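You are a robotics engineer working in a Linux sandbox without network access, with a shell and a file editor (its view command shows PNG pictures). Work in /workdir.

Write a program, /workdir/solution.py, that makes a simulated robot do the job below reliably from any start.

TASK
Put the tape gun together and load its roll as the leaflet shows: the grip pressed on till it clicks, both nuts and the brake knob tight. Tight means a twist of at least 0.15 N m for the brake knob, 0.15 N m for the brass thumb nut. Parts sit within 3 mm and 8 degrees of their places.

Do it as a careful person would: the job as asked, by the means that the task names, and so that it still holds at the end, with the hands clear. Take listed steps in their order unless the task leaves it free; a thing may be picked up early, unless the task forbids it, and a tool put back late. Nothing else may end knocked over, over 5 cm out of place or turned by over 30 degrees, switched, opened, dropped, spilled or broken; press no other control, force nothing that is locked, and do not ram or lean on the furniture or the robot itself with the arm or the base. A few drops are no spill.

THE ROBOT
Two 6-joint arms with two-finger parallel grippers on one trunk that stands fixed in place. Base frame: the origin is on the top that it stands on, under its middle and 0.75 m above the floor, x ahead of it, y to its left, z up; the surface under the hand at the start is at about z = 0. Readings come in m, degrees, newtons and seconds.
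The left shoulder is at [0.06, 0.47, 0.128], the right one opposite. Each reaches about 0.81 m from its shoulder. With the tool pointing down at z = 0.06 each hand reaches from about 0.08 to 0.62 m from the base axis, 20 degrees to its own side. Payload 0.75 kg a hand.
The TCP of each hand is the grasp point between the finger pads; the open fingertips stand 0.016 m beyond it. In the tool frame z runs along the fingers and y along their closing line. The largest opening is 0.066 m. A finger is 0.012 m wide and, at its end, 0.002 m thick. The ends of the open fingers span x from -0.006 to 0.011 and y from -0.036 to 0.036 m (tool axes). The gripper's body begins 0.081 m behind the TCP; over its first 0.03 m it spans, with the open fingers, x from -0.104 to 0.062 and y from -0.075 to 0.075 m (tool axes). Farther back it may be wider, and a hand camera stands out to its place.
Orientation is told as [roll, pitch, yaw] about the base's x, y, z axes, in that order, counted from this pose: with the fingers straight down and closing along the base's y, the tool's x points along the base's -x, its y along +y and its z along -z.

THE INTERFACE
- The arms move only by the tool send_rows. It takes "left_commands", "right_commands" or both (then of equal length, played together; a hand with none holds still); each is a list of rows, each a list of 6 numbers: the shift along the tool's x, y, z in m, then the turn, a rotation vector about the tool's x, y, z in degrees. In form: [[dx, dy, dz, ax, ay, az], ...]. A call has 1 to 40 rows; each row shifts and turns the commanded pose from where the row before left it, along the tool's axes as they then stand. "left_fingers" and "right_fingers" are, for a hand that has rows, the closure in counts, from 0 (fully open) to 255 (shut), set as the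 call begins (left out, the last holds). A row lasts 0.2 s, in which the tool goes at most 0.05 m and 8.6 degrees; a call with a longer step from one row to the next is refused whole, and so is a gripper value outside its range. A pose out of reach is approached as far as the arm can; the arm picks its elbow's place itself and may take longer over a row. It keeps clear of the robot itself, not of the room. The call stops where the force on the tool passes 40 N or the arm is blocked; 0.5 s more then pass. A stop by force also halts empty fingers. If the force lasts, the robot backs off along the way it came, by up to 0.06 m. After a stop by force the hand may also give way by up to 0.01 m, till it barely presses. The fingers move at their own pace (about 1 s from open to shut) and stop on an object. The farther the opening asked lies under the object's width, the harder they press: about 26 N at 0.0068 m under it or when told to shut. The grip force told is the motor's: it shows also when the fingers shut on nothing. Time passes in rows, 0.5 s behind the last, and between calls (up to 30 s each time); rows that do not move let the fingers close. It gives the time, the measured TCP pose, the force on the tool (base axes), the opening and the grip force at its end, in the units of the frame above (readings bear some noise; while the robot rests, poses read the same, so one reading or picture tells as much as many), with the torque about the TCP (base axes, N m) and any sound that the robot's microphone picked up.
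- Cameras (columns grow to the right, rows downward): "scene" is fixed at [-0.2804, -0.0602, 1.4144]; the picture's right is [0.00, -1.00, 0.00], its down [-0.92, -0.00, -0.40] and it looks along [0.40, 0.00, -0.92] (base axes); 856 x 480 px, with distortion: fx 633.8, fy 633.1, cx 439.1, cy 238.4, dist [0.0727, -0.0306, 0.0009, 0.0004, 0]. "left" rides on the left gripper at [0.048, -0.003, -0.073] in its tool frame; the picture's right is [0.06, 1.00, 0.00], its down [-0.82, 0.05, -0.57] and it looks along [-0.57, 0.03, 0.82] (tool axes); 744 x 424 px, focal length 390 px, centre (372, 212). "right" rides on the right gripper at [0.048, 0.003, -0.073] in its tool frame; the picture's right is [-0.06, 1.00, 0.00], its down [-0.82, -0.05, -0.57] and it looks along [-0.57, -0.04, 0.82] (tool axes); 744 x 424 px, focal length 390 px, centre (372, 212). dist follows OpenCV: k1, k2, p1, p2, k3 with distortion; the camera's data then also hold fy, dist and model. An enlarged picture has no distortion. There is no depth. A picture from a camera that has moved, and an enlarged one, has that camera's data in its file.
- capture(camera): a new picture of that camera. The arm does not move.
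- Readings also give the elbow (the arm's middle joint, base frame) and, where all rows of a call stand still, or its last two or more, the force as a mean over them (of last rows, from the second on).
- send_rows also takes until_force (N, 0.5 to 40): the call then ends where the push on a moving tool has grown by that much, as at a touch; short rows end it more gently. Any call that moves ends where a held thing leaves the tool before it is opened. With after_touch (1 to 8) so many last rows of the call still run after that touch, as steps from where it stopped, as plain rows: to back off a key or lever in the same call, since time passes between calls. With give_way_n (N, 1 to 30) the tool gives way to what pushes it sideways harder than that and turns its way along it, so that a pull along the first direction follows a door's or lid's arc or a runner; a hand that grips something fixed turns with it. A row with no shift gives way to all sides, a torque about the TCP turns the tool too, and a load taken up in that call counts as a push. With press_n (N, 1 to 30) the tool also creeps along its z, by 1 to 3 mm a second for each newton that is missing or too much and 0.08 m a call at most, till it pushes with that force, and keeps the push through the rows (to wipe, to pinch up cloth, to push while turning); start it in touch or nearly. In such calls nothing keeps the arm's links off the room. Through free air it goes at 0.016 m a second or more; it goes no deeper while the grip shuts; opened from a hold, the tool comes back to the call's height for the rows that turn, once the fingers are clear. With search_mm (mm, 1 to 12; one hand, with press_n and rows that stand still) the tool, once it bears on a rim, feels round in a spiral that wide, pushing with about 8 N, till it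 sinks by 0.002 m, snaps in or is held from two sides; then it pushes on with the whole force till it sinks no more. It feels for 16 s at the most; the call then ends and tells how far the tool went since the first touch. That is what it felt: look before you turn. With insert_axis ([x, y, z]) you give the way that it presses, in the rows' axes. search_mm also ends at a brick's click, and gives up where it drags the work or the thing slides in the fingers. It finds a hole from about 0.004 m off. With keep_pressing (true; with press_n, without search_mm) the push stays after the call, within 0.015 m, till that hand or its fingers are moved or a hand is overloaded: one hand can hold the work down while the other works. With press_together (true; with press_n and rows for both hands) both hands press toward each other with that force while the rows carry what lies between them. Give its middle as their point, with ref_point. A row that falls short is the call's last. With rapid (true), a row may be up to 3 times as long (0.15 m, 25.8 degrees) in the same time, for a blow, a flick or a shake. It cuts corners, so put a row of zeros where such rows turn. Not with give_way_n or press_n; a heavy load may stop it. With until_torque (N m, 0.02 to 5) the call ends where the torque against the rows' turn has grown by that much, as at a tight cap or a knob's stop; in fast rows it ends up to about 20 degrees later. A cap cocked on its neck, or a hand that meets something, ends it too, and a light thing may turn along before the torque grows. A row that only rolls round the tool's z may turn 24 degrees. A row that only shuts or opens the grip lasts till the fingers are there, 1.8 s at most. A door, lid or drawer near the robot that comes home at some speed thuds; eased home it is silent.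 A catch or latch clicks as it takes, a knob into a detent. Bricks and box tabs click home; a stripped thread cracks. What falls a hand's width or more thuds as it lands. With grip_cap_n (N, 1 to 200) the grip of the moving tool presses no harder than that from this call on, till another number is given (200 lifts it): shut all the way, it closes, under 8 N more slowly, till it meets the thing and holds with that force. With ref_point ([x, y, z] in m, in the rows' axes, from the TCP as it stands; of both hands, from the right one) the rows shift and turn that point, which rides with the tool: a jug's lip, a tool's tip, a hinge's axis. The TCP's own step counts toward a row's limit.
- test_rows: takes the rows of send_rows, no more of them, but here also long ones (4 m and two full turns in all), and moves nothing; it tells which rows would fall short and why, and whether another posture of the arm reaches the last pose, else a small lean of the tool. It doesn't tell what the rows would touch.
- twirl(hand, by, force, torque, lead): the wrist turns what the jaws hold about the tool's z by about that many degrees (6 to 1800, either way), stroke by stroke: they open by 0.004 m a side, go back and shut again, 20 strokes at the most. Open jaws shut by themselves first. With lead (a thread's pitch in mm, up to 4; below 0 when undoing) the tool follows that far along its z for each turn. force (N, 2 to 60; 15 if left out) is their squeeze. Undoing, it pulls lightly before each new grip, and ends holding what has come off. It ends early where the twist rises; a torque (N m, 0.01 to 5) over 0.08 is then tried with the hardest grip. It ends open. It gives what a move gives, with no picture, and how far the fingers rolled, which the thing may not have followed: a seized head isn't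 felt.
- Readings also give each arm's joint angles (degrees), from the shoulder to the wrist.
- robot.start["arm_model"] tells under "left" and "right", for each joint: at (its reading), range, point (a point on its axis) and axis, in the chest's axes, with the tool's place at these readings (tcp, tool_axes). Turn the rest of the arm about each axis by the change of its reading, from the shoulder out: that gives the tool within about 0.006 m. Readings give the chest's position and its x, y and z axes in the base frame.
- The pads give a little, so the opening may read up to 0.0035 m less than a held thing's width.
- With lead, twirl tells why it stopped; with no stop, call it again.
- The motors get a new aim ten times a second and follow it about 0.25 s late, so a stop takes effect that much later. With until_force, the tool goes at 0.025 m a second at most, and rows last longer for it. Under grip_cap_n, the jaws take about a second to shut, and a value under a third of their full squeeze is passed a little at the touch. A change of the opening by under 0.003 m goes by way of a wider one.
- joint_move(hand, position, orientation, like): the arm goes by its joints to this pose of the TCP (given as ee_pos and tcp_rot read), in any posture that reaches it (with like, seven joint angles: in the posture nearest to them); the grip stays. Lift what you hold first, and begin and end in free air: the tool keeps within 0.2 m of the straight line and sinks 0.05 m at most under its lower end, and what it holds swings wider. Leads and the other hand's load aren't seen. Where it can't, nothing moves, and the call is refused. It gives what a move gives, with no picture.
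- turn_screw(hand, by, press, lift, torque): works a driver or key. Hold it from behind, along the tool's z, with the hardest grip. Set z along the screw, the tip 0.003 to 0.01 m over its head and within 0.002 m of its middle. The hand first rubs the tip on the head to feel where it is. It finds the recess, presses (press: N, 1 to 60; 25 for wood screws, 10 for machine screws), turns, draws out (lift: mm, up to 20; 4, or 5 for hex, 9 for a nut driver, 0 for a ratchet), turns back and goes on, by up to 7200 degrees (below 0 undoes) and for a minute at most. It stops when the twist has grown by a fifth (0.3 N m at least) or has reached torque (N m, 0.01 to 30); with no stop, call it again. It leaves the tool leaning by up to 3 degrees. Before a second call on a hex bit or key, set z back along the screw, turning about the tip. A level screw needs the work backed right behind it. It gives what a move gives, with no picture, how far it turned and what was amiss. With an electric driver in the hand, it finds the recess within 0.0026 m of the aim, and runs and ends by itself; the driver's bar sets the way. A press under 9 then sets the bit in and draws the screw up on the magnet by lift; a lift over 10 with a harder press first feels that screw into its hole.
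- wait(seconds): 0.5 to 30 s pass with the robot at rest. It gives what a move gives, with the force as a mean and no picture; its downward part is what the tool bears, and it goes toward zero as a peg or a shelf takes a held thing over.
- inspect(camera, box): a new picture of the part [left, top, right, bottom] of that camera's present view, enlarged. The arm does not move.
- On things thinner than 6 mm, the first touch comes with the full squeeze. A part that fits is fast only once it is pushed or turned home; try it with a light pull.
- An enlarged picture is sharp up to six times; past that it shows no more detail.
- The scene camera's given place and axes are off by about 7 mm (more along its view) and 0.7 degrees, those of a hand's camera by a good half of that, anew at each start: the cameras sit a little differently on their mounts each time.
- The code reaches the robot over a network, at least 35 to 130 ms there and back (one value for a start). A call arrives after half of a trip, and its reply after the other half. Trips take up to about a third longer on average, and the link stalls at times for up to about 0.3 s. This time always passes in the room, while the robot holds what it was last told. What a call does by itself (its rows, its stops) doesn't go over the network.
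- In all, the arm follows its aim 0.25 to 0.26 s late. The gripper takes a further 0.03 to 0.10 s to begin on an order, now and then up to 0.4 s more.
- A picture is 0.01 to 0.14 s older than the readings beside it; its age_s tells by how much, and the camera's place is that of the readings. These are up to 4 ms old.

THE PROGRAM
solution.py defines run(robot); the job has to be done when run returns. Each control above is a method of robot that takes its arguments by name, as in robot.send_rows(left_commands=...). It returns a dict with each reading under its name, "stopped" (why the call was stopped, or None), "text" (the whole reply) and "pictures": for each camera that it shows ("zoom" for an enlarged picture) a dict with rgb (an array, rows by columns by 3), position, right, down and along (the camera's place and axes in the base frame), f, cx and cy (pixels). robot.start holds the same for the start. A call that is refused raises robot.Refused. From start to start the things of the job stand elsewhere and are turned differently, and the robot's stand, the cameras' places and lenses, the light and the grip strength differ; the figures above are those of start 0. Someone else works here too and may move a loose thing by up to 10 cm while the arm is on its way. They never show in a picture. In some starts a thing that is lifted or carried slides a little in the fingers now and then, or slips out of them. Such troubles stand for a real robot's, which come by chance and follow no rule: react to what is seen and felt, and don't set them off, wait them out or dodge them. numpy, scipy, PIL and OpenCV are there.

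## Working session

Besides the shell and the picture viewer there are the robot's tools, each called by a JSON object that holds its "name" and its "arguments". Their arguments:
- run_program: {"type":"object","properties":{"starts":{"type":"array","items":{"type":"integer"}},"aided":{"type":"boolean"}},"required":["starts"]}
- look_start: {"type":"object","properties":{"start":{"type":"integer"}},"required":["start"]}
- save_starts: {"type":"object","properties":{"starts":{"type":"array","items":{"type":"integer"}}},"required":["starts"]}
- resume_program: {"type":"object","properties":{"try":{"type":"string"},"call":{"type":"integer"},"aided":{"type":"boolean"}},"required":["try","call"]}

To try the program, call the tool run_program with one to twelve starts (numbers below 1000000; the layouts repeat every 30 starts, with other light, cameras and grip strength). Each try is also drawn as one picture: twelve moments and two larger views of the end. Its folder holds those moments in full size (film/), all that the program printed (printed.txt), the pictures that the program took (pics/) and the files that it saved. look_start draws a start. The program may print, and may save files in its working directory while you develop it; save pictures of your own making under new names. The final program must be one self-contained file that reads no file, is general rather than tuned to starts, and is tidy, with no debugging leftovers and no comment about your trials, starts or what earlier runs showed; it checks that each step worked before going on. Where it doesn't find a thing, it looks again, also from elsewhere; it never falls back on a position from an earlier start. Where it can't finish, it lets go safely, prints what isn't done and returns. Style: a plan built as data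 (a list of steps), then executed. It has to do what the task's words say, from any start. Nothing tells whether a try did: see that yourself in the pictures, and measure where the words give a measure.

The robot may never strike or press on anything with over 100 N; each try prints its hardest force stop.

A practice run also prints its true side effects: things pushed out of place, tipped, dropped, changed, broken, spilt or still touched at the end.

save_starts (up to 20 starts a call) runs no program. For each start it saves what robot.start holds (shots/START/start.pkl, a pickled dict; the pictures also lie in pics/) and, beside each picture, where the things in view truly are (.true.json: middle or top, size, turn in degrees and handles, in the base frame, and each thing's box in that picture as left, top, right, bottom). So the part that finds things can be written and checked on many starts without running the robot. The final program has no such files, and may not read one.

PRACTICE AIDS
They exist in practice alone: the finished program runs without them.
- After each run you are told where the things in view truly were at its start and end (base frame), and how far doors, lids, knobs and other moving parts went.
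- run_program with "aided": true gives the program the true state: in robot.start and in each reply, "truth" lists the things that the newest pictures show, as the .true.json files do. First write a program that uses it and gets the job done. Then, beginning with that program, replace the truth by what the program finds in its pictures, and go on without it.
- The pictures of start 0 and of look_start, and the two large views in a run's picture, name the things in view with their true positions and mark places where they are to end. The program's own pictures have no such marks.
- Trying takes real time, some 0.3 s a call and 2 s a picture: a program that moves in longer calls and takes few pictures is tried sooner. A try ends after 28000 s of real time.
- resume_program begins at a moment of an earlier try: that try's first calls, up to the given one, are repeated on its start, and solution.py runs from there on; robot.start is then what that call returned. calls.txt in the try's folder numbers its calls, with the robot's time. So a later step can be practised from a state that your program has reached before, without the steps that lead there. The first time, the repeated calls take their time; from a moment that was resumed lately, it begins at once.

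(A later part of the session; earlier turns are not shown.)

{"name": "run_program", "arguments": {"starts": [109,110,111,112,113,114,115,116,117,118,119,120]}}

```text
start 109: the program ran to its end; ended at 1593 s after 1097 calls; force stops 0; side effects: none; picture: runs/037_start109/film.png
truly, at the start (base frame, m): tape gun frame middle [0.259, -0.008, 0.048], turned -95.0 degrees; green brake washer middle [0.345, 0.203, 0.018], turned -88.0 degrees; orange roll hub middle [0.22, 0.208, 0.035], turned -88.0 degrees; brown tape roll middle [0.328, 0.327, 0.032], turned -88.0 degrees; white retaining disc middle [0.21, 0.338, 0.013], turned -88.0 degrees; black press roller middle [0.366, -0.189, 0.034], turned -93.0 degrees; white guide roller middle [0.363, -0.244, 0.034], turned -93.0 degrees; yellow tape wiper middle [0.35, -0.332, 0.034], turned -93.0 degrees; blue side bar middle [0.291, -0.204, 0.019], turned -93.0 degrees; brass thumb nut middle [0.194, -0.168, 0.015], turned -93.0 degrees; brass thumb nut middle [0.191, -0.218, 0.015], turned -93.0 degrees; red grip shell middle [0.245, -0.309, 0.016], turned -93.0 degrees; roller board middle [0.274, -0.258, 0.011], turned -93.0 degrees; tape gun leaflet middle [0.562, -0.261, 0.133], turned -93.0 degrees; gashed adapter box lid middle [0.586, 0.049, 0.048], turned to -0.0 degrees (shut 0.0, open 170.0); twelve volt four amp power adapter middle [0.589, 0.043, 0.018], turned 1.0 degrees
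truly, at the end (base frame, m): tape gun frame middle [0.266, -0.008, 0.048], turned -92.0 degrees; brown tape roll middle [0.323, 0.067, 0.035], turned -75.0 degrees; white retaining disc middle [0.322, 0.068, 0.066], turned -68.0 degrees; black press roller middle [0.212, 0.031, 0.03], turned -35.0 degrees; white guide roller middle [0.248, -0.005, 0.03], turned -96.0 degrees; yellow tape wiper middle [0.21, 0.087, 0.03], turned -92.0 degrees; blue side bar middle [0.221, 0.035, 0.06], turned -92.0 degrees; brake knob middle [0.322, 0.068, 0.091], turned -116.0 degrees; brass thumb nut middle [0.195, 0.076, 0.069], turned -93.0 degrees; brass thumb nut middle [0.248, -0.005, 0.069], turned -99.0 degrees; red grip shell middle [0.323, -0.068, 0.024], turned -92.0 degrees; reel board middle [0.275, 0.278, 0.012], turned -89.0 degrees; roller board middle [0.271, -0.261, 0.011], turned -94.0 degrees; packing tape roll middle [0.333, 0.502, 0.024], turned -77.0 degrees; free end of the full spare tape roll middle [0.074, 0.69, 0.234], turned to 0.0 degrees (shut -10.0, open 178.0); small flat box lid middle [0.513, 0.431, 0.034], turned to -0.0 degrees (shut 0.0, open 170.0)
truly, parts that move: gashed adapter box lid turns from 0 (shut) to 170 (open) degrees: -0 at the start, -0 to -0 on the way, -0 at the end; free end of the full spare tape roll turns from -10 (shut) to 178 (open) degrees: 0 at the start, 0 to 0 on the way, 0 at the end; flat adapter box lid turns from 0 (shut) to 170 (open) degrees: -0 at the start, -0 to -0 on the way, -0 at the end; small flat box lid turns from 0 (shut) to 170 (open) degrees: -0 at the start, -0 to -0 on the way, -0 at the end
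The tape gun is together.

start 110: the program ran to its end; ended at 1637 s after 1079 calls; force stops 0; side effects: none; picture: runs/037_start110/film.png
truly, at the start (base frame, m): tape gun frame middle [0.265, -0.004, 0.048], turned -96.0 degrees; green brake washer middle [0.361, 0.195, 0.018], turned -101.0 degrees; orange roll hub middle [0.24, 0.228, 0.035], turned -101.0 degrees; brown tape roll middle [0.371, 0.321, 0.032], turned -101.0 degrees; white retaining disc middle [0.258, 0.357, 0.013], turned -101.0 degrees; brake spring middle [0.191, -0.339, 0.014], turned -86.0 degrees; black press roller middle [0.352, -0.177, 0.034], turned -86.0 degrees; white guide roller middle [0.356, -0.232, 0.034], turned -86.0 degrees; yellow tape wiper middle [0.355, -0.321, 0.034], turned -86.0 degrees; blue side bar middle [0.28, -0.202, 0.019], turned -86.0 degrees; brake knob middle [0.185, -0.286, 0.016], turned -86.0 degrees; brass thumb nut middle [0.179, -0.179, 0.015], turned -86.0 degrees; brass thumb nut middle [0.183, -0.229, 0.015], turned -86.0 degrees; red grip shell middle [0.248, -0.312, 0.016], turned -86.0 degrees; roller board middle [0.27, -0.258, 0.011], turned -86.0 degrees; gashed adapter box lid middle [0.586, 0.049, 0.048], turned to -0.0 degrees (shut 0.0, open 170.0)
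truly, at the end (base frame, m): tape gun frame middle [0.271, -0.001, 0.048], turned -92.0 degrees; brown tape roll middle [0.328, 0.073, 0.035], turned -59.0 degrees; white retaining disc middle [0.328, 0.073, 0.066], turned -89.0 degrees; brake spring middle [0.328, 0.073, 0.077], turned -75.0 degrees; black press roller middle [0.217, 0.038, 0.03], turned -103.0 degrees; white guide roller middle [0.253, 0.002, 0.03], turned -82.0 degrees; yellow tape wiper middle [0.216, 0.094, 0.03], turned -92.0 degrees; blue side bar middle [0.227, 0.042, 0.06], turned -92.0 degrees; brake knob middle [0.328, 0.073, 0.091], turned -120.0 degrees; brass thumb nut middle [0.201, 0.084, 0.069], turned -94.0 degrees; brass thumb nut middle [0.253, 0.002, 0.069], turned -93.0 degrees; red grip shell middle [0.328, -0.062, 0.024], turned -92.0 degrees; roller board middle [0.267, -0.261, 0.011], turned -86.0 degrees; reel board middle [0.307, 0.285, 0.012], turned -101.0 degrees; packing tape roll middle [0.373, 0.497, 0.024], turned -91.0 degrees; tape gun leaflet middle [0.547, -0.298, 0.133], turned -82.0 degrees
truly, parts that move: gashed adapter box lid turns from 0 (shut) to 170 (open) degrees: -0 at the start, -0 to -0 on the way, -0 at the end; flat adapter box lid turns from 0 (shut) to 170 (open) degrees: -0 at the start, -0 to -0 on the way, -0 at the end
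The tape gun is together.

start 111: the program ran to its end; ended at 1659 s after 1146 calls; force stops 0; side effects: none; picture: runs/037_start111/film.png
truly, at the start (base frame, m): tape gun frame middle [0.292, 0.003, 0.048], turned -90.0 degrees; green brake washer middle [0.372, 0.185, 0.018], turned -95.0 degrees; orange roll hub middle [0.249, 0.207, 0.035], turned -95.0 degrees; brown tape roll middle [0.371, 0.311, 0.032], turned -95.0 degrees; white retaining disc middle [0.255, 0.337, 0.013], turned -95.0 degrees; brake spring middle [0.197, -0.338, 0.014], turned -88.0 degrees; black press roller middle [0.363, -0.181, 0.034], turned -88.0 degrees; white guide roller middle [0.366, -0.236, 0.034], turned -88.0 degrees; yellow tape wiper middle [0.361, -0.325, 0.034], turned -88.0 degrees; blue side bar middle [0.29, -0.204, 0.019], turned -88.0 degrees; brake knob middle [0.193, -0.285, 0.016], turned -88.0 degrees; brass thumb nut middle [0.19, -0.178, 0.015], turned -88.0 degrees; brass thumb nut middle [0.192, -0.228, 0.015], turned -88.0 degrees; red grip shell middle [0.255, -0.312, 0.016], turned -88.0 degrees; roller board middle [0.278, -0.259, 0.011], turned -88.0 degrees; tape gun leaflet middle [0.538, -0.259, 0.133], turned -88.0 degrees
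truly, at the end (base frame, m): tape gun frame middle [0.298, 0.008, 0.048], turned -94.0 degrees; brown tape roll middle [0.358, 0.081, 0.035], turned -53.0 degrees; white retaining disc middle [0.357, 0.081, 0.066], turned -100.0 degrees; brake spring middle [0.357, 0.081, 0.077], turned -79.0 degrees; black press roller middle [0.245, 0.049, 0.03], turned -42.0 degrees; white guide roller middle [0.28, 0.011, 0.03], turned -33.0 degrees; yellow tape wiper middle [0.246, 0.106, 0.03], turned -94.0 degrees; blue side bar middle [0.255, 0.053, 0.06], turned -94.0 degrees; brake knob middle [0.357, 0.081, 0.091], turned -123.0 degrees; brass thumb nut middle [0.23, 0.096, 0.069], turned -115.0 degrees; brass thumb nut middle [0.28, 0.012, 0.069], turned -116.0 degrees; red grip shell middle [0.352, -0.054, 0.024], turned -94.0 degrees; roller board middle [0.272, -0.264, 0.011], turned -88.0 degrees; reel board middle [0.312, 0.269, 0.012], turned -95.0 degrees; packing tape roll middle [0.324, 0.495, 0.024], turned -83.0 degrees; tape gun leaflet middle [0.538, -0.259, 0.133], turned -88.0 degrees
truly, parts that move: gashed adapter box lid turns from 0 (shut) to 170 (open) degrees: -0 at the start, -0 to -0 on the way, -0 at the end; flat adapter box lid turns from 0 (shut) to 170 (open) degrees: -0 at the start, -0 to -0 on the way, -0 at the end
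The tape gun is together.

start 112: the program ran to its end; ended at 1778 s after 1167 calls; force stops 0; side effects: none; picture: runs/037_start112/film.png
truly, at the start (base frame, m): tape gun frame middle [0.286, 0.01, 0.048], turned -84.0 degrees; green brake washer middle [0.357, 0.208, 0.018], turned -85.0 degrees; orange roll hub middle [0.232, 0.207, 0.035], turned -85.0 degrees; brown tape roll middle [0.334, 0.331, 0.032], turned -85.0 degrees; white retaining disc middle [0.215, 0.336, 0.013], turned -85.0 degrees; brake spring middle [0.197, -0.33, 0.014], turned -87.0 degrees; black press roller middle [0.362, -0.171, 0.034], turned -87.0 degrees; white guide roller middle [0.365, -0.226, 0.034], turned -87.0 degrees; yellow tape wiper middle [0.362, -0.316, 0.034], turned -87.0 degrees; blue side bar middle [0.289, -0.195, 0.019], turned -87.0 degrees; brake knob middle [0.193, -0.277, 0.016], turned -87.0 degrees; brass thumb nut middle [0.189, -0.17, 0.015], turned -87.0 degrees; brass thumb nut middle [0.192, -0.22, 0.015], turned -87.0 degrees; red grip shell middle [0.255, -0.304, 0.016], turned -87.0 degrees; reel board middle [0.286, 0.277, 0.012], turned -85.0 degrees; roller board middle [0.278, -0.251, 0.011], turned -87.0 degrees
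truly, at the end (base frame, m): tape gun frame middle [0.288, 0.017, 0.048], turned -78.0 degrees; brown tape roll middle [0.324, 0.102, 0.035], turned -73.0 degrees; white retaining disc middle [0.324, 0.103, 0.066], turned -72.0 degrees; black press roller middle [0.226, 0.041, 0.03], turned -15.0 degrees; white guide roller middle [0.27, 0.014, 0.03], turned -15.0 degrees; yellow tape wiper middle [0.21, 0.094, 0.03], turned -77.0 degrees; blue side bar middle [0.234, 0.048, 0.06], turned -78.0 degrees; brake knob middle [0.325, 0.103, 0.091], turned -104.0 degrees; brass thumb nut middle [0.199, 0.081, 0.069], turned -100.0 degrees; brass thumb nut middle [0.27, 0.015, 0.069], turned -94.0 degrees; red grip shell middle [0.358, -0.028, 0.024], turned -78.0 degrees; reel board middle [0.282, 0.281, 0.012], turned -86.0 degrees; roller board middle [0.273, -0.254, 0.011], turned -87.0 degrees; packing tape roll middle [0.303, 0.497, 0.024], turned -81.0 degrees; small flat box lid middle [0.513, 0.43, 0.034], turned to -0.0 degrees (shut 0.0, open 170.0); small flat box middle [0.517, 0.43, 0.017], turned -90.0 degrees
truly, parts that move: gashed adapter box lid turns from 0 (shut) to 170 (open) degrees: -0 at the start, -0 to -0 on the way, -0 at the end; flat adapter box lid turns from 0 (shut) to 170 (open) degrees: -0 at the start, -0 to -0 on the way, -0 at the end; small flat box lid turns from 0 (shut) to 170 (open) degrees: -0 at the start, -0 to -0 on the way, -0 at the end
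press the grip on: the grip is not where it was
look the tape gun over: not in place: second nut
look the tape gun over: not in place: second nut
look the tape gun over: not in place: second nut
look the tape gun over: not in place: second nut
look the tape gun over: not in place: second nut
look the tape gun over: not in place: second nut
look the tape gun over: not in place: second nut
look the tape gun over: not in place: second nut
Not done: look the tape gun over

start 113: the program ran to its end; ended at 1716 s after 1143 calls; force stops 0; side effects: none; picture: runs/037_start113/film.png
truly, at the start (base frame, m): tape gun frame middle [0.282, -0.003, 0.048], turned -90.0 degrees; green brake washer middle [0.344, 0.184, 0.018], turned -96.0 degrees; orange roll hub middle [0.221, 0.207, 0.035], turned -96.0 degrees; brown tape roll middle [0.344, 0.31, 0.032], turned -96.0 degrees; white retaining disc middle [0.228, 0.337, 0.013], turned -96.0 degrees; brake spring middle [0.197, -0.339, 0.014], turned -88.0 degrees; black press roller middle [0.366, -0.184, 0.034], turned -88.0 degrees; white guide roller middle [0.368, -0.239, 0.034], turned -88.0 degrees; yellow tape wiper middle [0.362, -0.328, 0.034], turned -88.0 degrees; blue side bar middle [0.293, -0.206, 0.019], turned -88.0 degrees; brake knob middle [0.194, -0.286, 0.016], turned -88.0 degrees; brass thumb nut middle [0.193, -0.179, 0.015], turned -88.0 degrees; brass thumb nut middle [0.194, -0.229, 0.015], turned -88.0 degrees; red grip shell middle [0.256, -0.314, 0.016], turned -88.0 degrees; roller board middle [0.28, -0.261, 0.011], turned -88.0 degrees; tape gun leaflet middle [0.568, -0.264, 0.133], turned -87.0 degrees
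truly, at the end (base frame, m): tape gun frame middle [0.293, 0.008, 0.048], turned -89.0 degrees; brown tape roll middle [0.346, 0.084, 0.035], turned -96.0 degrees; white retaining disc middle [0.345, 0.086, 0.066], turned -82.0 degrees; black press roller middle [0.236, 0.043, 0.03], turned -13.0 degrees; white guide roller middle [0.275, 0.009, 0.03], turned -12.0 degrees; yellow tape wiper middle [0.232, 0.099, 0.03], turned -88.0 degrees; blue side bar middle [0.246, 0.048, 0.06], turned -89.0 degrees; brake knob middle [0.345, 0.085, 0.091], turned -118.0 degrees; brass thumb nut middle [0.217, 0.088, 0.069], turned -107.0 degrees; brass thumb nut middle [0.275, 0.009, 0.069], turned -110.0 degrees; red grip shell middle [0.353, -0.05, 0.024], turned -89.0 degrees; reel board middle [0.282, 0.271, 0.012], turned -96.0 degrees; roller board middle [0.279, -0.27, 0.011], turned -88.0 degrees; packing tape roll middle [0.37, 0.509, 0.024], turned -78.0 degrees; free end of the full spare tape roll middle [0.074, 0.69, 0.234], turned to 0.0 degrees (shut -10.0, open 178.0); small flat box lid middle [0.513, 0.431, 0.034], turned to -0.0 degrees (shut 0.0, open 170.0)
truly, parts that move: gashed adapter box lid turns from 0 (shut) to 170 (open) degrees: -0 at the start, -0 to -0 on the way, -0 at the end; flat adapter box lid turns from 0 (shut) to 170 (open) degrees: -0 at the start, -0 to -0 on the way, -0 at the end; small flat box lid turns from 0 (shut) to 170 (open) degrees: -0 at the start, -0 to -0 on the way, -0 at the end; free end of the full spare tape roll turns from -10 (shut) to 178 (open) degrees: 0 at the start, 0 to 0 on the way, 0 at the end
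The tape gun is together.

start 114: the program ran to its end; ended at 1679 s after 1134 calls; force stops 0; side effects: none; picture: runs/037_start114/film.png
truly, at the start (base frame, m): tape gun frame middle [0.297, 0.02, 0.048], turned -100.0 degrees; green brake washer middle [0.325, 0.208, 0.018], turned -93.0 degrees; orange roll hub middle [0.201, 0.224, 0.035], turned -93.0 degrees; brown tape roll middle [0.318, 0.334, 0.032], turned -93.0 degrees; white retaining disc middle [0.201, 0.354, 0.013], turned -93.0 degrees; brake spring middle [0.2, -0.336, 0.014], turned -91.0 degrees; black press roller middle [0.375, -0.189, 0.034], turned -91.0 degrees; white guide roller middle [0.374, -0.244, 0.034], turned -91.0 degrees; yellow tape wiper middle [0.365, -0.333, 0.034], turned -91.0 degrees; blue side bar middle [0.301, -0.208, 0.019], turned -91.0 degrees; brake knob middle [0.199, -0.283, 0.016], turned -91.0 degrees; brass thumb nut middle [0.203, -0.176, 0.015], turned -91.0 degrees; brass thumb nut middle [0.202, -0.226, 0.015], turned -91.0 degrees; red grip shell middle [0.259, -0.314, 0.016], turned -91.0 degrees; roller board middle [0.286, -0.262, 0.011], turned -91.0 degrees; reel board middle [0.264, 0.286, 0.012], turned -93.0 degrees
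truly, at the end (base frame, m): tape gun frame middle [0.295, 0.02, 0.048], turned -95.0 degrees; brown tape roll middle [0.355, 0.092, 0.035], turned -86.0 degrees; white retaining disc middle [0.354, 0.092, 0.066], turned -80.0 degrees; brake spring middle [0.355, 0.092, 0.077], turned -34.0 degrees; black press roller middle [0.242, 0.061, 0.03], turned -21.0 degrees; white guide roller middle [0.277, 0.024, 0.03], turned -5.0 degrees; yellow tape wiper middle [0.243, 0.117, 0.03], turned -95.0 degrees; blue side bar middle [0.252, 0.065, 0.06], turned -95.0 degrees; brake knob middle [0.355, 0.092, 0.091], turned -121.0 degrees; brass thumb nut middle [0.228, 0.108, 0.069], turned -97.0 degrees; brass thumb nut middle [0.277, 0.024, 0.069], turned -103.0 degrees; red grip shell middle [0.348, -0.043, 0.024], turned -95.0 degrees; reel board middle [0.262, 0.289, 0.012], turned -94.0 degrees; roller board middle [0.283, -0.271, 0.011], turned -91.0 degrees; packing tape roll middle [0.313, 0.506, 0.024], turned -81.0 degrees; small flat box lid middle [0.513, 0.43, 0.034], turned to -0.0 degrees (shut 0.0, open 170.0)
truly, parts that move: gashed adapter box lid turns from 0 (shut) to 170 (open) degrees: -0 at the start, -0 to -0 on the way, -0 at the end; flat adapter box lid turns from 0 (shut) to 170 (open) degrees: -0 at the start, -0 to -0 on the way, -0 at the end; small flat box lid turns from 0 (shut) to 170 (open) degrees: -0 at the start, -0 to -0 on the way, -0 at the end
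put the brake spring on: the spring is not where it was
put the brake spring on: the spring is not where it was
The tape gun is together.

start 115: the program ran to its end; ended at 1673 s after 1132 calls; force stops 0; side effects: none; picture: runs/037_start115/film.png
truly, at the start (base frame, m): tape gun frame middle [0.295, -0.009, 0.048], turned -87.0 degrees; green brake washer middle [0.319, 0.198, 0.018], turned -90.0 degrees; orange roll hub middle [0.194, 0.208, 0.035], turned -90.0 degrees; brown tape roll middle [0.307, 0.323, 0.032], turned -90.0 degrees; white retaining disc middle [0.189, 0.338, 0.013], turned -90.0 degrees; brake spring middle [0.186, -0.34, 0.014], turned -86.0 degrees; black press roller middle [0.35, -0.179, 0.034], turned -86.0 degrees; white guide roller middle [0.353, -0.234, 0.034], turned -86.0 degrees; yellow tape wiper middle [0.351, -0.324, 0.034], turned -86.0 degrees; blue side bar middle [0.277, -0.204, 0.019], turned -86.0 degrees; brake knob middle [0.181, -0.287, 0.016], turned -86.0 degrees; brass thumb nut middle [0.177, -0.18, 0.015], turned -86.0 degrees; brass thumb nut middle [0.18, -0.23, 0.015], turned -86.0 degrees; red grip shell middle [0.244, -0.313, 0.016], turned -86.0 degrees; roller board middle [0.267, -0.26, 0.011], turned -86.0 degrees; reel board middle [0.255, 0.273, 0.012], turned -90.0 degrees
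truly, at the end (base frame, m): tape gun frame middle [0.299, -0.001, 0.048], turned -79.0 degrees; brown tape roll middle [0.338, 0.084, 0.035], turned -81.0 degrees; white retaining disc middle [0.337, 0.085, 0.066], turned -77.0 degrees; black press roller middle [0.237, 0.024, 0.03], turned -92.0 degrees; white guide roller middle [0.281, -0.002, 0.03], turned -89.0 degrees; yellow tape wiper middle [0.224, 0.078, 0.03], turned -79.0 degrees; blue side bar middle [0.246, 0.031, 0.06], turned -79.0 degrees; brake knob middle [0.338, 0.084, 0.091], turned -104.0 degrees; brass thumb nut middle [0.211, 0.065, 0.069], turned -100.0 degrees; brass thumb nut middle [0.281, -0.003, 0.069], turned -103.0 degrees; red grip shell middle [0.368, -0.047, 0.024], turned -79.0 degrees; reel board middle [0.251, 0.276, 0.012], turned -90.0 degrees; roller board middle [0.265, -0.261, 0.011], turned -87.0 degrees; packing tape roll middle [0.363, 0.513, 0.024], turned -93.0 degrees; free end of the full spare tape roll middle [0.074, 0.689, 0.234], turned to 0.0 degrees (shut -10.0, open 178.0); tape gun leaflet middle [0.555, -0.306, 0.133], turned -98.0 degrees
truly, parts that move: gashed adapter box lid turns from 0 (shut) to 170 (open) degrees: -0 at the start, -0 to -0 on the way, -0 at the end; free end of the full spare tape roll turns from -10 (shut) to 178 (open) degrees: 0 at the start, 0 to 0 on the way, 0 at the end
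The tape gun is together.

start 116: the program ran to its end; ended at 1444 s after 808 calls; force stops 0; side effects: gun nut1 on the floor; picture: runs/037_start116/film.png
truly, at the start (base frame, m): tape gun frame middle [0.266, 0.012, 0.048], turned -85.0 degrees; green brake washer middle [0.301, 0.208, 0.018], turned -99.0 degrees; orange roll hub middle [0.179, 0.238, 0.035], turned -99.0 degrees; brown tape roll middle [0.308, 0.334, 0.032], turned -99.0 degrees; white retaining disc middle [0.194, 0.367, 0.013], turned -99.0 degrees; brake spring middle [0.2, -0.34, 0.014], turned -90.0 degrees; black press roller middle [0.373, -0.19, 0.034], turned -90.0 degrees; white guide roller middle [0.373, -0.245, 0.034], turned -90.0 degrees; yellow tape wiper middle [0.365, -0.334, 0.034], turned -90.0 degrees; blue side bar middle [0.299, -0.21, 0.019], turned -90.0 degrees; brake knob middle [0.198, -0.287, 0.016], turned -90.0 degrees; brass thumb nut middle [0.2, -0.18, 0.015], turned -90.0 degrees; brass thumb nut middle [0.2, -0.23, 0.015], turned -90.0 degrees; red grip shell middle [0.259, -0.317, 0.016], turned -90.0 degrees; roller board middle [0.285, -0.265, 0.011], turned -90.0 degrees; tape gun leaflet middle [0.556, -0.327, 0.133], turned -96.0 degrees
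truly, at the end (base frame, m): tape gun frame middle [0.272, 0.017, 0.048], turned -87.0 degrees; green brake washer middle [0.301, 0.208, 0.018], turned -99.0 degrees; orange roll hub middle [0.179, 0.238, 0.035], turned -99.0 degrees; brown tape roll middle [0.308, 0.334, 0.032], turned -99.0 degrees; white retaining disc middle [0.194, 0.367, 0.013], turned -99.0 degrees; brake spring middle [0.193, -0.346, 0.014], turned -90.0 degrees; black press roller middle [0.215, 0.052, 0.03], turned -20.0 degrees; white guide roller middle [0.254, 0.018, 0.03], turned -17.0 degrees; yellow tape wiper middle [0.209, 0.107, 0.03], turned -87.0 degrees; blue side bar middle [0.224, 0.057, 0.06], turned -87.0 degrees; brake knob middle [0.191, -0.293, 0.016], turned -90.0 degrees; brass thumb nut middle [0.254, 0.018, 0.069], turned -108.0 degrees; red grip shell middle [0.334, -0.038, 0.024], turned -88.0 degrees; reel board middle [0.249, 0.293, 0.012], turned -99.0 degrees; roller board middle [0.279, -0.272, 0.011], turned -90.0 degrees; packing tape roll middle [0.334, 0.513, 0.024], turned -97.0 degrees
truly, parts that move: gashed adapter box lid turns from 0 (shut) to 170 (open) degrees: -0 at the start, -0 to -0 on the way, -0 at the end; long box lid turns from 0 (shut) to 170 (open) degrees: -0 at the start, -0 to -0 on the way, -0 at the end; small flat box lid turns from 0 (shut) to 170 (open) degrees: -0 at the start, -0 to -0 on the way, -0 at the end; flat adapter box lid turns from 0 (shut) to 170 (open) degrees: -0 at the start, -0 to -0 on the way, -0 at the end
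start the second nut: the left arm was stopped: stopped in row 10 (left hand): the held thing left the tool; the commanded pose is now the measured one
start the second nut: the second nut is not where it was
start the second nut: the second nut was missed by the fingers
start the second nut: the second nut is not where it was
start the second nut: the second nut was missed by the fingers
start the second nut: the second nut was missed by the fingers
start the second nut: the second nut is not where it was
start the second nut: the second nut was missed by the fingers
Not done: start the second nut; tighten the second nut; put the brake washer on; put the hub on; load the roll; put the retaining disc on; put the brake spring on; start the brake knob; tighten the brake knob; look the tape gun over

start 117: the program ran to its end; ended at 1643 s after 1096 calls; force stops 0; side effects: none; picture: runs/037_start117/film.png
truly, at the start (base frame, m): tape gun frame middle [0.279, 0.002, 0.048], turned -103.0 degrees; green brake washer middle [0.349, 0.2, 0.018], turned -99.0 degrees; orange roll hub middle [0.228, 0.229, 0.035], turned -99.0 degrees; brown tape roll middle [0.356, 0.325, 0.032], turned -99.0 degrees; white retaining disc middle [0.242, 0.359, 0.013], turned -99.0 degrees; brake spring middle [0.2, -0.34, 0.014], turned -90.0 degrees; black press roller middle [0.373, -0.19, 0.034], turned -90.0 degrees; white guide roller middle [0.373, -0.245, 0.034], turned -90.0 degrees; yellow tape wiper middle [0.365, -0.334, 0.034], turned -90.0 degrees; blue side bar middle [0.299, -0.21, 0.019], turned -90.0 degrees; brake knob middle [0.198, -0.287, 0.016], turned -90.0 degrees; brass thumb nut middle [0.2, -0.18, 0.015], turned -90.0 degrees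; brass thumb nut middle [0.2, -0.23, 0.015], turned -90.0 degrees; red grip shell middle [0.259, -0.317, 0.016], turned -90.0 degrees; roller board middle [0.285, -0.265, 0.011], turned -90.0 degrees; tape gun leaflet middle [0.535, -0.356, 0.133], turned -94.0 degrees
truly, at the end (base frame, m): tape gun frame middle [0.28, 0.003, 0.048], turned -96.0 degrees; brown tape roll middle [0.342, 0.074, 0.035], turned -106.0 degrees; white retaining disc middle [0.341, 0.074, 0.066], turned -90.0 degrees; brake spring middle [0.341, 0.074, 0.077], turned -80.0 degrees; black press roller middle [0.228, 0.046, 0.03], turned -22.0 degrees; white guide roller middle [0.262, 0.007, 0.03], turned -6.0 degrees; yellow tape wiper middle [0.231, 0.101, 0.03], turned -96.0 degrees; blue side bar middle [0.238, 0.049, 0.06], turned -96.0 degrees; brake knob middle [0.341, 0.074, 0.091], turned -124.0 degrees; brass thumb nut middle [0.215, 0.092, 0.069], turned -101.0 degrees; brass thumb nut middle [0.262, 0.007, 0.069], turned -103.0 degrees; red grip shell middle [0.333, -0.061, 0.024], turned -96.0 degrees; reel board middle [0.291, 0.29, 0.012], turned -100.0 degrees; roller board middle [0.28, -0.268, 0.011], turned -90.0 degrees; packing tape roll middle [0.397, 0.511, 0.024], turned -89.0 degrees; tape gun leaflet middle [0.535, -0.356, 0.133], turned -94.0 degrees
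truly, parts that move: gashed adapter box lid turns from 0 (shut) to 170 (open) degrees: -0 at the start, -0 to -0 on the way, -0 at the end; flat adapter box lid turns from 0 (shut) to 170 (open) degrees: -0 at the start, -0 to -0 on the way, -0 at the end; small flat box lid turns from 0 (shut) to 170 (open) degrees: -0 at the start, -0 to -0 on the way, -0 at the end
The tape gun is together.

start 118: the program ran to its end; ended at 1621 s after 1089 calls; force stops 0; side effects: none; picture: runs/037_start118/film.png
truly, at the start (base frame, m): tape gun frame middle [0.272, 0.021, 0.048], turned -88.0 degrees; green brake washer middle [0.325, 0.198, 0.018], turned -93.0 degrees; orange roll hub middle [0.201, 0.215, 0.035], turned -93.0 degrees; brown tape roll middle [0.319, 0.324, 0.032], turned -93.0 degrees; white retaining disc middle [0.202, 0.345, 0.013], turned -93.0 degrees; brake spring middle [0.193, -0.341, 0.014], turned -83.0 degrees; black press roller middle [0.347, -0.171, 0.034], turned -83.0 degrees; white guide roller middle [0.354, -0.226, 0.034], turned -83.0 degrees; yellow tape wiper middle [0.356, -0.316, 0.034], turned -83.0 degrees; blue side bar middle [0.276, -0.2, 0.019], turned -83.0 degrees; brake knob middle [0.185, -0.289, 0.016], turned -83.0 degrees; brass thumb nut middle [0.174, -0.182, 0.015], turned -83.0 degrees; brass thumb nut middle [0.18, -0.232, 0.015], turned -83.0 degrees; red grip shell middle [0.249, -0.311, 0.016], turned -83.0 degrees; roller board middle [0.269, -0.256, 0.011], turned -83.0 degrees; tape gun leaflet middle [0.532, -0.306, 0.133], turned -94.0 degrees
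truly, at the end (base frame, m): tape gun frame middle [0.272, 0.019, 0.048], turned -83.0 degrees; brown tape roll middle [0.316, 0.102, 0.035], turned -85.0 degrees; white retaining disc middle [0.315, 0.102, 0.066], turned -76.0 degrees; brake spring middle [0.315, 0.103, 0.077], turned -79.0 degrees; black press roller middle [0.212, 0.049, 0.03], turned -90.0 degrees; white guide roller middle [0.255, 0.019, 0.03], turned -89.0 degrees; yellow tape wiper middle [0.202, 0.104, 0.03], turned -82.0 degrees; blue side bar middle [0.222, 0.055, 0.06], turned -83.0 degrees; brake knob middle [0.316, 0.102, 0.091], turned -108.0 degrees; brass thumb nut middle [0.254, 0.019, 0.069], turned -95.0 degrees; brass thumb nut middle [0.188, 0.091, 0.069], turned -102.0 degrees; red grip shell middle [0.338, -0.031, 0.024], turned -82.0 degrees; reel board middle [0.261, 0.279, 0.012], turned -93.0 degrees; roller board middle [0.265, -0.261, 0.011], turned -83.0 degrees; packing tape roll middle [0.365, 0.501, 0.024], turned -96.0 degrees; tape gun leaflet middle [0.532, -0.306, 0.133], turned -94.0 degrees
truly, parts that move: gashed adapter box lid turns from 0 (shut) to 170 (open) degrees: -0 at the start, -0 to -0 on the way, -0 at the end; flat adapter box lid turns from 0 (shut) to 170 (open) degrees: -0 at the start, -0 to -0 on the way, -0 at the end
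The tape gun is together.

start 119: the program ran to its end; ended at 1720 s after 1098 calls; force stops 0; side effects: none; picture: runs/037_start119/film.png
truly, at the start (base frame, m): tape gun frame middle [0.249, -0.005, 0.048], turned -85.0 degrees; green brake washer middle [0.317, 0.197, 0.018], turned -103.0 degrees; orange roll hub middle [0.197, 0.234, 0.035], turned -103.0 degrees; brown tape roll middle [0.332, 0.322, 0.032], turned -103.0 degrees; white retaining disc middle [0.22, 0.363, 0.013], turned -103.0 degrees; brake spring middle [0.195, -0.341, 0.014], turned -89.0 degrees; black press roller middle [0.365, -0.189, 0.034], turned -89.0 degrees; white guide roller middle [0.366, -0.244, 0.034], turned -89.0 degrees; yellow tape wiper middle [0.359, -0.333, 0.034], turned -89.0 degrees; blue side bar middle [0.292, -0.21, 0.019], turned -89.0 degrees; brake knob middle [0.192, -0.288, 0.016], turned -89.0 degrees; brass thumb nut middle [0.192, -0.181, 0.015], turned -89.0 degrees; brass thumb nut middle [0.193, -0.231, 0.015], turned -89.0 degrees; red grip shell middle [0.253, -0.317, 0.016], turned -89.0 degrees; roller board middle [0.278, -0.265, 0.011], turned -89.0 degrees; tape gun leaflet middle [0.523, -0.245, 0.133], turned -89.0 degrees
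truly, at the end (base frame, m): tape gun frame middle [0.254, 0.001, 0.048], turned -82.0 degrees; brown tape roll middle [0.297, 0.083, 0.035], turned -95.0 degrees; white retaining disc middle [0.297, 0.084, 0.066], turned -94.0 degrees; black press roller middle [0.193, 0.03, 0.03], turned -6.0 degrees; white guide roller middle [0.235, 0.0, 0.03], turned -6.0 degrees; yellow tape wiper middle [0.183, 0.084, 0.03], turned -82.0 degrees; blue side bar middle [0.202, 0.036, 0.06], turned -82.0 degrees; brake knob middle [0.297, 0.084, 0.091], turned -111.0 degrees; brass thumb nut middle [0.169, 0.072, 0.069], turned -103.0 degrees; brass thumb nut middle [0.235, 0.0, 0.069], turned -102.0 degrees; red grip shell middle [0.32, -0.049, 0.024], turned -83.0 degrees; reel board middle [0.267, 0.288, 0.012], turned -103.0 degrees; roller board middle [0.269, -0.273, 0.011], turned -90.0 degrees; packing tape roll middle [0.307, 0.511, 0.024], turned -98.0 degrees; tape gun leaflet middle [0.523, -0.245, 0.133], turned -89.0 degrees; free end of the full spare tape roll middle [0.074, 0.689, 0.234], turned to 0.0 degrees (shut -10.0, open 178.0)
truly, parts that move: free end of the full spare tape roll turns from -10 (shut) to 178 (open) degrees: 0 at the start, 0 to 0 on the way, 0 at the end; gashed adapter box lid turns from 0 (shut) to 170 (open) degrees: -0 at the start, -0 to -0 on the way, -0 at the end; flat adapter box lid turns from 0 (shut) to 170 (open) degrees: -0 at the start, -0 to -0 on the way, -0 at the end; small flat box lid turns from 0 (shut) to 170 (open) degrees: -0 at the start, -0 to -0 on the way, -0 at the end
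start the second nut: the right arm was stopped: stopped in row 3 (right hand): the held thing left the tool; the commanded pose is now the measured one
put the brake spring on: the spring is not where it was
The tape gun is together.

start 120: the program ran to its end; ended at 1876 s after 1187 calls; force stops 0; side effects: none; picture: runs/037_start120/film.png
truly, at the start (base frame, m): tape gun frame middle [0.26, 0.008, 0.048], turned -99.0 degrees; green brake washer middle [0.332, 0.205, 0.018], turned -98.0 degrees; orange roll hub middle [0.209, 0.232, 0.035], turned -98.0 degrees; brown tape roll middle [0.336, 0.33, 0.032], turned -98.0 degrees; white retaining disc middle [0.221, 0.361, 0.013], turned -98.0 degrees; brake spring middle [0.198, -0.328, 0.014], turned -91.0 degrees; black press roller middle [0.374, -0.182, 0.034], turned -91.0 degrees; white guide roller middle [0.373, -0.237, 0.034], turned -91.0 degrees; yellow tape wiper middle [0.363, -0.326, 0.034], turned -91.0 degrees; blue side bar middle [0.3, -0.2, 0.019], turned -91.0 degrees; brake knob middle [0.197, -0.275, 0.016], turned -91.0 degrees; brass thumb nut middle [0.201, -0.168, 0.015], turned -91.0 degrees; brass thumb nut middle [0.2, -0.218, 0.015], turned -91.0 degrees; red grip shell middle [0.257, -0.306, 0.016], turned -91.0 degrees; roller board middle [0.284, -0.255, 0.011], turned -91.0 degrees; reel board middle [0.278, 0.288, 0.012], turned -98.0 degrees
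truly, at the end (base frame, m): tape gun frame middle [0.265, 0.009, 0.048], turned -97.0 degrees; brown tape roll middle [0.329, 0.078, 0.035], turned -91.0 degrees; white retaining disc middle [0.328, 0.079, 0.066], turned -89.0 degrees; brake spring middle [0.329, 0.079, 0.077], turned -67.0 degrees; black press roller middle [0.214, 0.053, 0.03], turned -24.0 degrees; white guide roller middle [0.248, 0.013, 0.03], turned -9.0 degrees; yellow tape wiper middle [0.218, 0.108, 0.03], turned -97.0 degrees; blue side bar middle [0.225, 0.057, 0.06], turned -97.0 degrees; brake knob middle [0.328, 0.079, 0.091], turned -120.0 degrees; brass thumb nut middle [0.202, 0.1, 0.069], turned -100.0 degrees; brass thumb nut middle [0.248, 0.013, 0.069], turned -104.0 degrees; red grip shell middle [0.316, -0.056, 0.024], turned -97.0 degrees; reel board middle [0.273, 0.292, 0.012], turned -98.0 degrees; roller board middle [0.283, -0.256, 0.011], turned -92.0 degrees; packing tape roll middle [0.29, 0.507, 0.024], turned -95.0 degrees; tape gun leaflet middle [0.546, -0.35, 0.133], turned -85.0 degrees
truly, parts that move: flat adapter box lid turns from 0 (shut) to 170 (open) degrees: -0 at the start, -0 to -0 on the way, -0 at the end; gashed adapter box lid turns from 0 (shut) to 170 (open) degrees: -0 at the start, -0 to -0 on the way, -0 at the end
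start the brake knob: the knob is not where it was
The tape gun is together.
```

```bash
cd /workdir; ls; ls -d *037* */037* 2>/dev/null; 
```

```text
dev
pics
runs
shots
solution.py
start0
runs/037_start109
runs/037_start110
runs/037_start111
runs/037_start112
runs/037_start113
runs/037_start114
runs/037_start115
runs/037_start116
runs/037_start117
runs/037_start118
runs/037_start119
runs/037_start120
```

```bash
cd /workdir; ls runs/037_start116 runs/037_start116/film; cat runs/037_start116/printed.txt; echo ------; cat runs/037_start112/printed.txt; ls runs/037_start116/pics | tail -80 | tr '\n' ' '; tail -90 runs/037_start116/calls.txt | cut -c1-150
```

```text
runs/037_start116:
calls.txt
film
film.png
pics
printed.txt
solution.py

runs/037_start116/film:
00_0s.png
01_56s.png
02_106s.png
03_152s.png
04_234s.png
05_324s.png
06_501s.png
07_698s.png
08_865s.png
09_1016s.png
10_1260s.png
11_1444s.png
start the second nut: the left arm was stopped: stopped in row 10 (left hand): the held thing left the tool; the commanded pose is now the measured one
start the second nut: the second nut is not where it was
start the second nut: the second nut was missed by the fingers
start the second nut: the second nut is not where it was
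start the second nut: the second nut was missed by the fingers
start the second nut: the second nut was missed by the fingers
start the second nut: the second nut is not where it was
start the second nut: the second nut was missed by the fingers
Not done: start the second nut; tighten the second nut; put the brake washer on; put the hub on; load the roll; put the retaining disc on; put the brake spring on; start the brake knob; tighten the brake knob; look the tape gun over
------
press the grip on: the grip is not where it was
look the tape gun over: not in place: second nut
look the tape gun over: not in place: second nut
look the tape gun over: not in place: second nut
look the tape gun over: not in place: second nut
look the tape gun over: not in place: second nut
look the tape gun over: not in place: second nut
look the tape gun over: not in place: second nut
look the tape gun over: not in place: second nut
Not done: look the tape gun over
739_left.json 739_left.png 741_left.json 741_left.png 743_left.json 743_left.png 745_left.json 745_left.png 747_left.json 747_left.png 753_left.json 753_left.png 769_right.json 769_right.png 773_left.json 773_left.png 775_left.json 775_left.png 777_left.json 777_left.png 779_left.json 779_left.png 781_left.json 781_left.png 783_left.json 783_left.png 785_left.json 785_left.png 787_left.json 787_left.png 789_left.json 789_left.png 791_left.json 791_left.png 794_left.json 794_left.png 796_left.json 796_left.png 798_left.json 798_left.png 800_left.json 800_left.png 802_left.json 802_left.png 805_left.json 805_left.png 807_left.json 807_left.png 817_right.json 817_right.png 820_left.json 820_left.png 823_left.json 823_left.png 825_left.json 825_left.png 827_left.json 827_left.png 829_left.json 829_left.png 831_left.json 831_left.png 833_left.json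 833_left.png 836_left.json 836_left.png 838_left.json 838_left.png 840_left.json 840_left.png 842_left.json 842_left.png 846_left.json 846_left.png 848_left.json 848_left.png 850_left.json 850_left.png 856_left.json 856_left.png 719 1214.0 s capture
720 1218.9 s send_rows
721 1219.0 s capture
722 1225.4 s send_rows
723 1225.5 s capture
724 1230.0 s send_rows
725 1230.1 s capture
726 1233.5 s send_rows
727 1233.6 s capture
728 1245.3 s send_rows
729 1245.4 s capture
730 1248.9 s send_rows
731 1249.0 s capture
732 1253.7 s send_rows
733 1253.7 s capture
734 1260.0 s send_rows
735 1260.1 s capture
736 1264.2 s send_rows
737 1264.3 s capture
738 1267.3 s send_rows
739 1267.4 s capture
740 1280.0 s send_rows
741 1280.1 s capture
742 1283.8 s send_rows
743 1283.9 s capture
744 1285.9 s send_rows
745 1290.3 s send_rows
746 1290.4 s capture
747 1297.6 s send_rows
748 1297.7 s capture
749 1299.0 s send_rows
750 1300.0 s send_rows
751 1302.1 s send_rows
752 1302.9 s send_rows
753 1303.9 s send_rows
754 1310.5 s send_rows
755 1311.3 s joint_move
756 1314.9 s send_rows
757 1315.7 s joint_move
758 1315.8 s capture
759 1319.6 s send_rows
760 1322.4 s send_rows
761 1322.5 s capture
762 1334.9 s send_rows
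763 1335.0 s capture
764 1348.6 s send_rows
765 1348.7 s capture
766 1352.4 s send_rows
767 1352.5 s capture
768 1357.6 s send_rows
769 1357.7 s capture
770 1364.2 s send_rows
771 1364.3 s capture
772 1368.7 s send_rows
773 1368.8 s capture
774 1370.4 s send_rows
775 1373.4 s send_rows
776 1373.5 s capture
777 1386.4 s send_rows
778 1386.5 s capture
779 1399.5 s send_rows
780 1399.6 s capture
781 1403.2 s send_rows
782 1403.2 s capture
783 1405.0 s send_rows
784 1409.2 s send_rows
785 1409.3 s capture
786 1412.3 s send_rows
787 1412.4 s capture
788 1413.9 s send_rows
789 1414.0 s capture
790 1415.3 s send_rows
791 1416.3 s send_rows
792 1417.5 s send_rows
793 1418.7 s send_rows
794 1419.7 s send_rows
795 1419.8 s capture
796 1420.8 s send_rows
797 1423.2 s send_rows
798 1425.7 s send_rows
799 1428.2 s send_rows
800 1430.6 s send_rows
801 1433.0 s send_rows
802 1434.2 s send_rows
803 1435.2 s send_rows
804 1436.2 s send_rows
805 1438.0 s send_rows
806 1439.6 s send_rows
807 1440.6 s send_rows
808 1444.2 s send_rows
```

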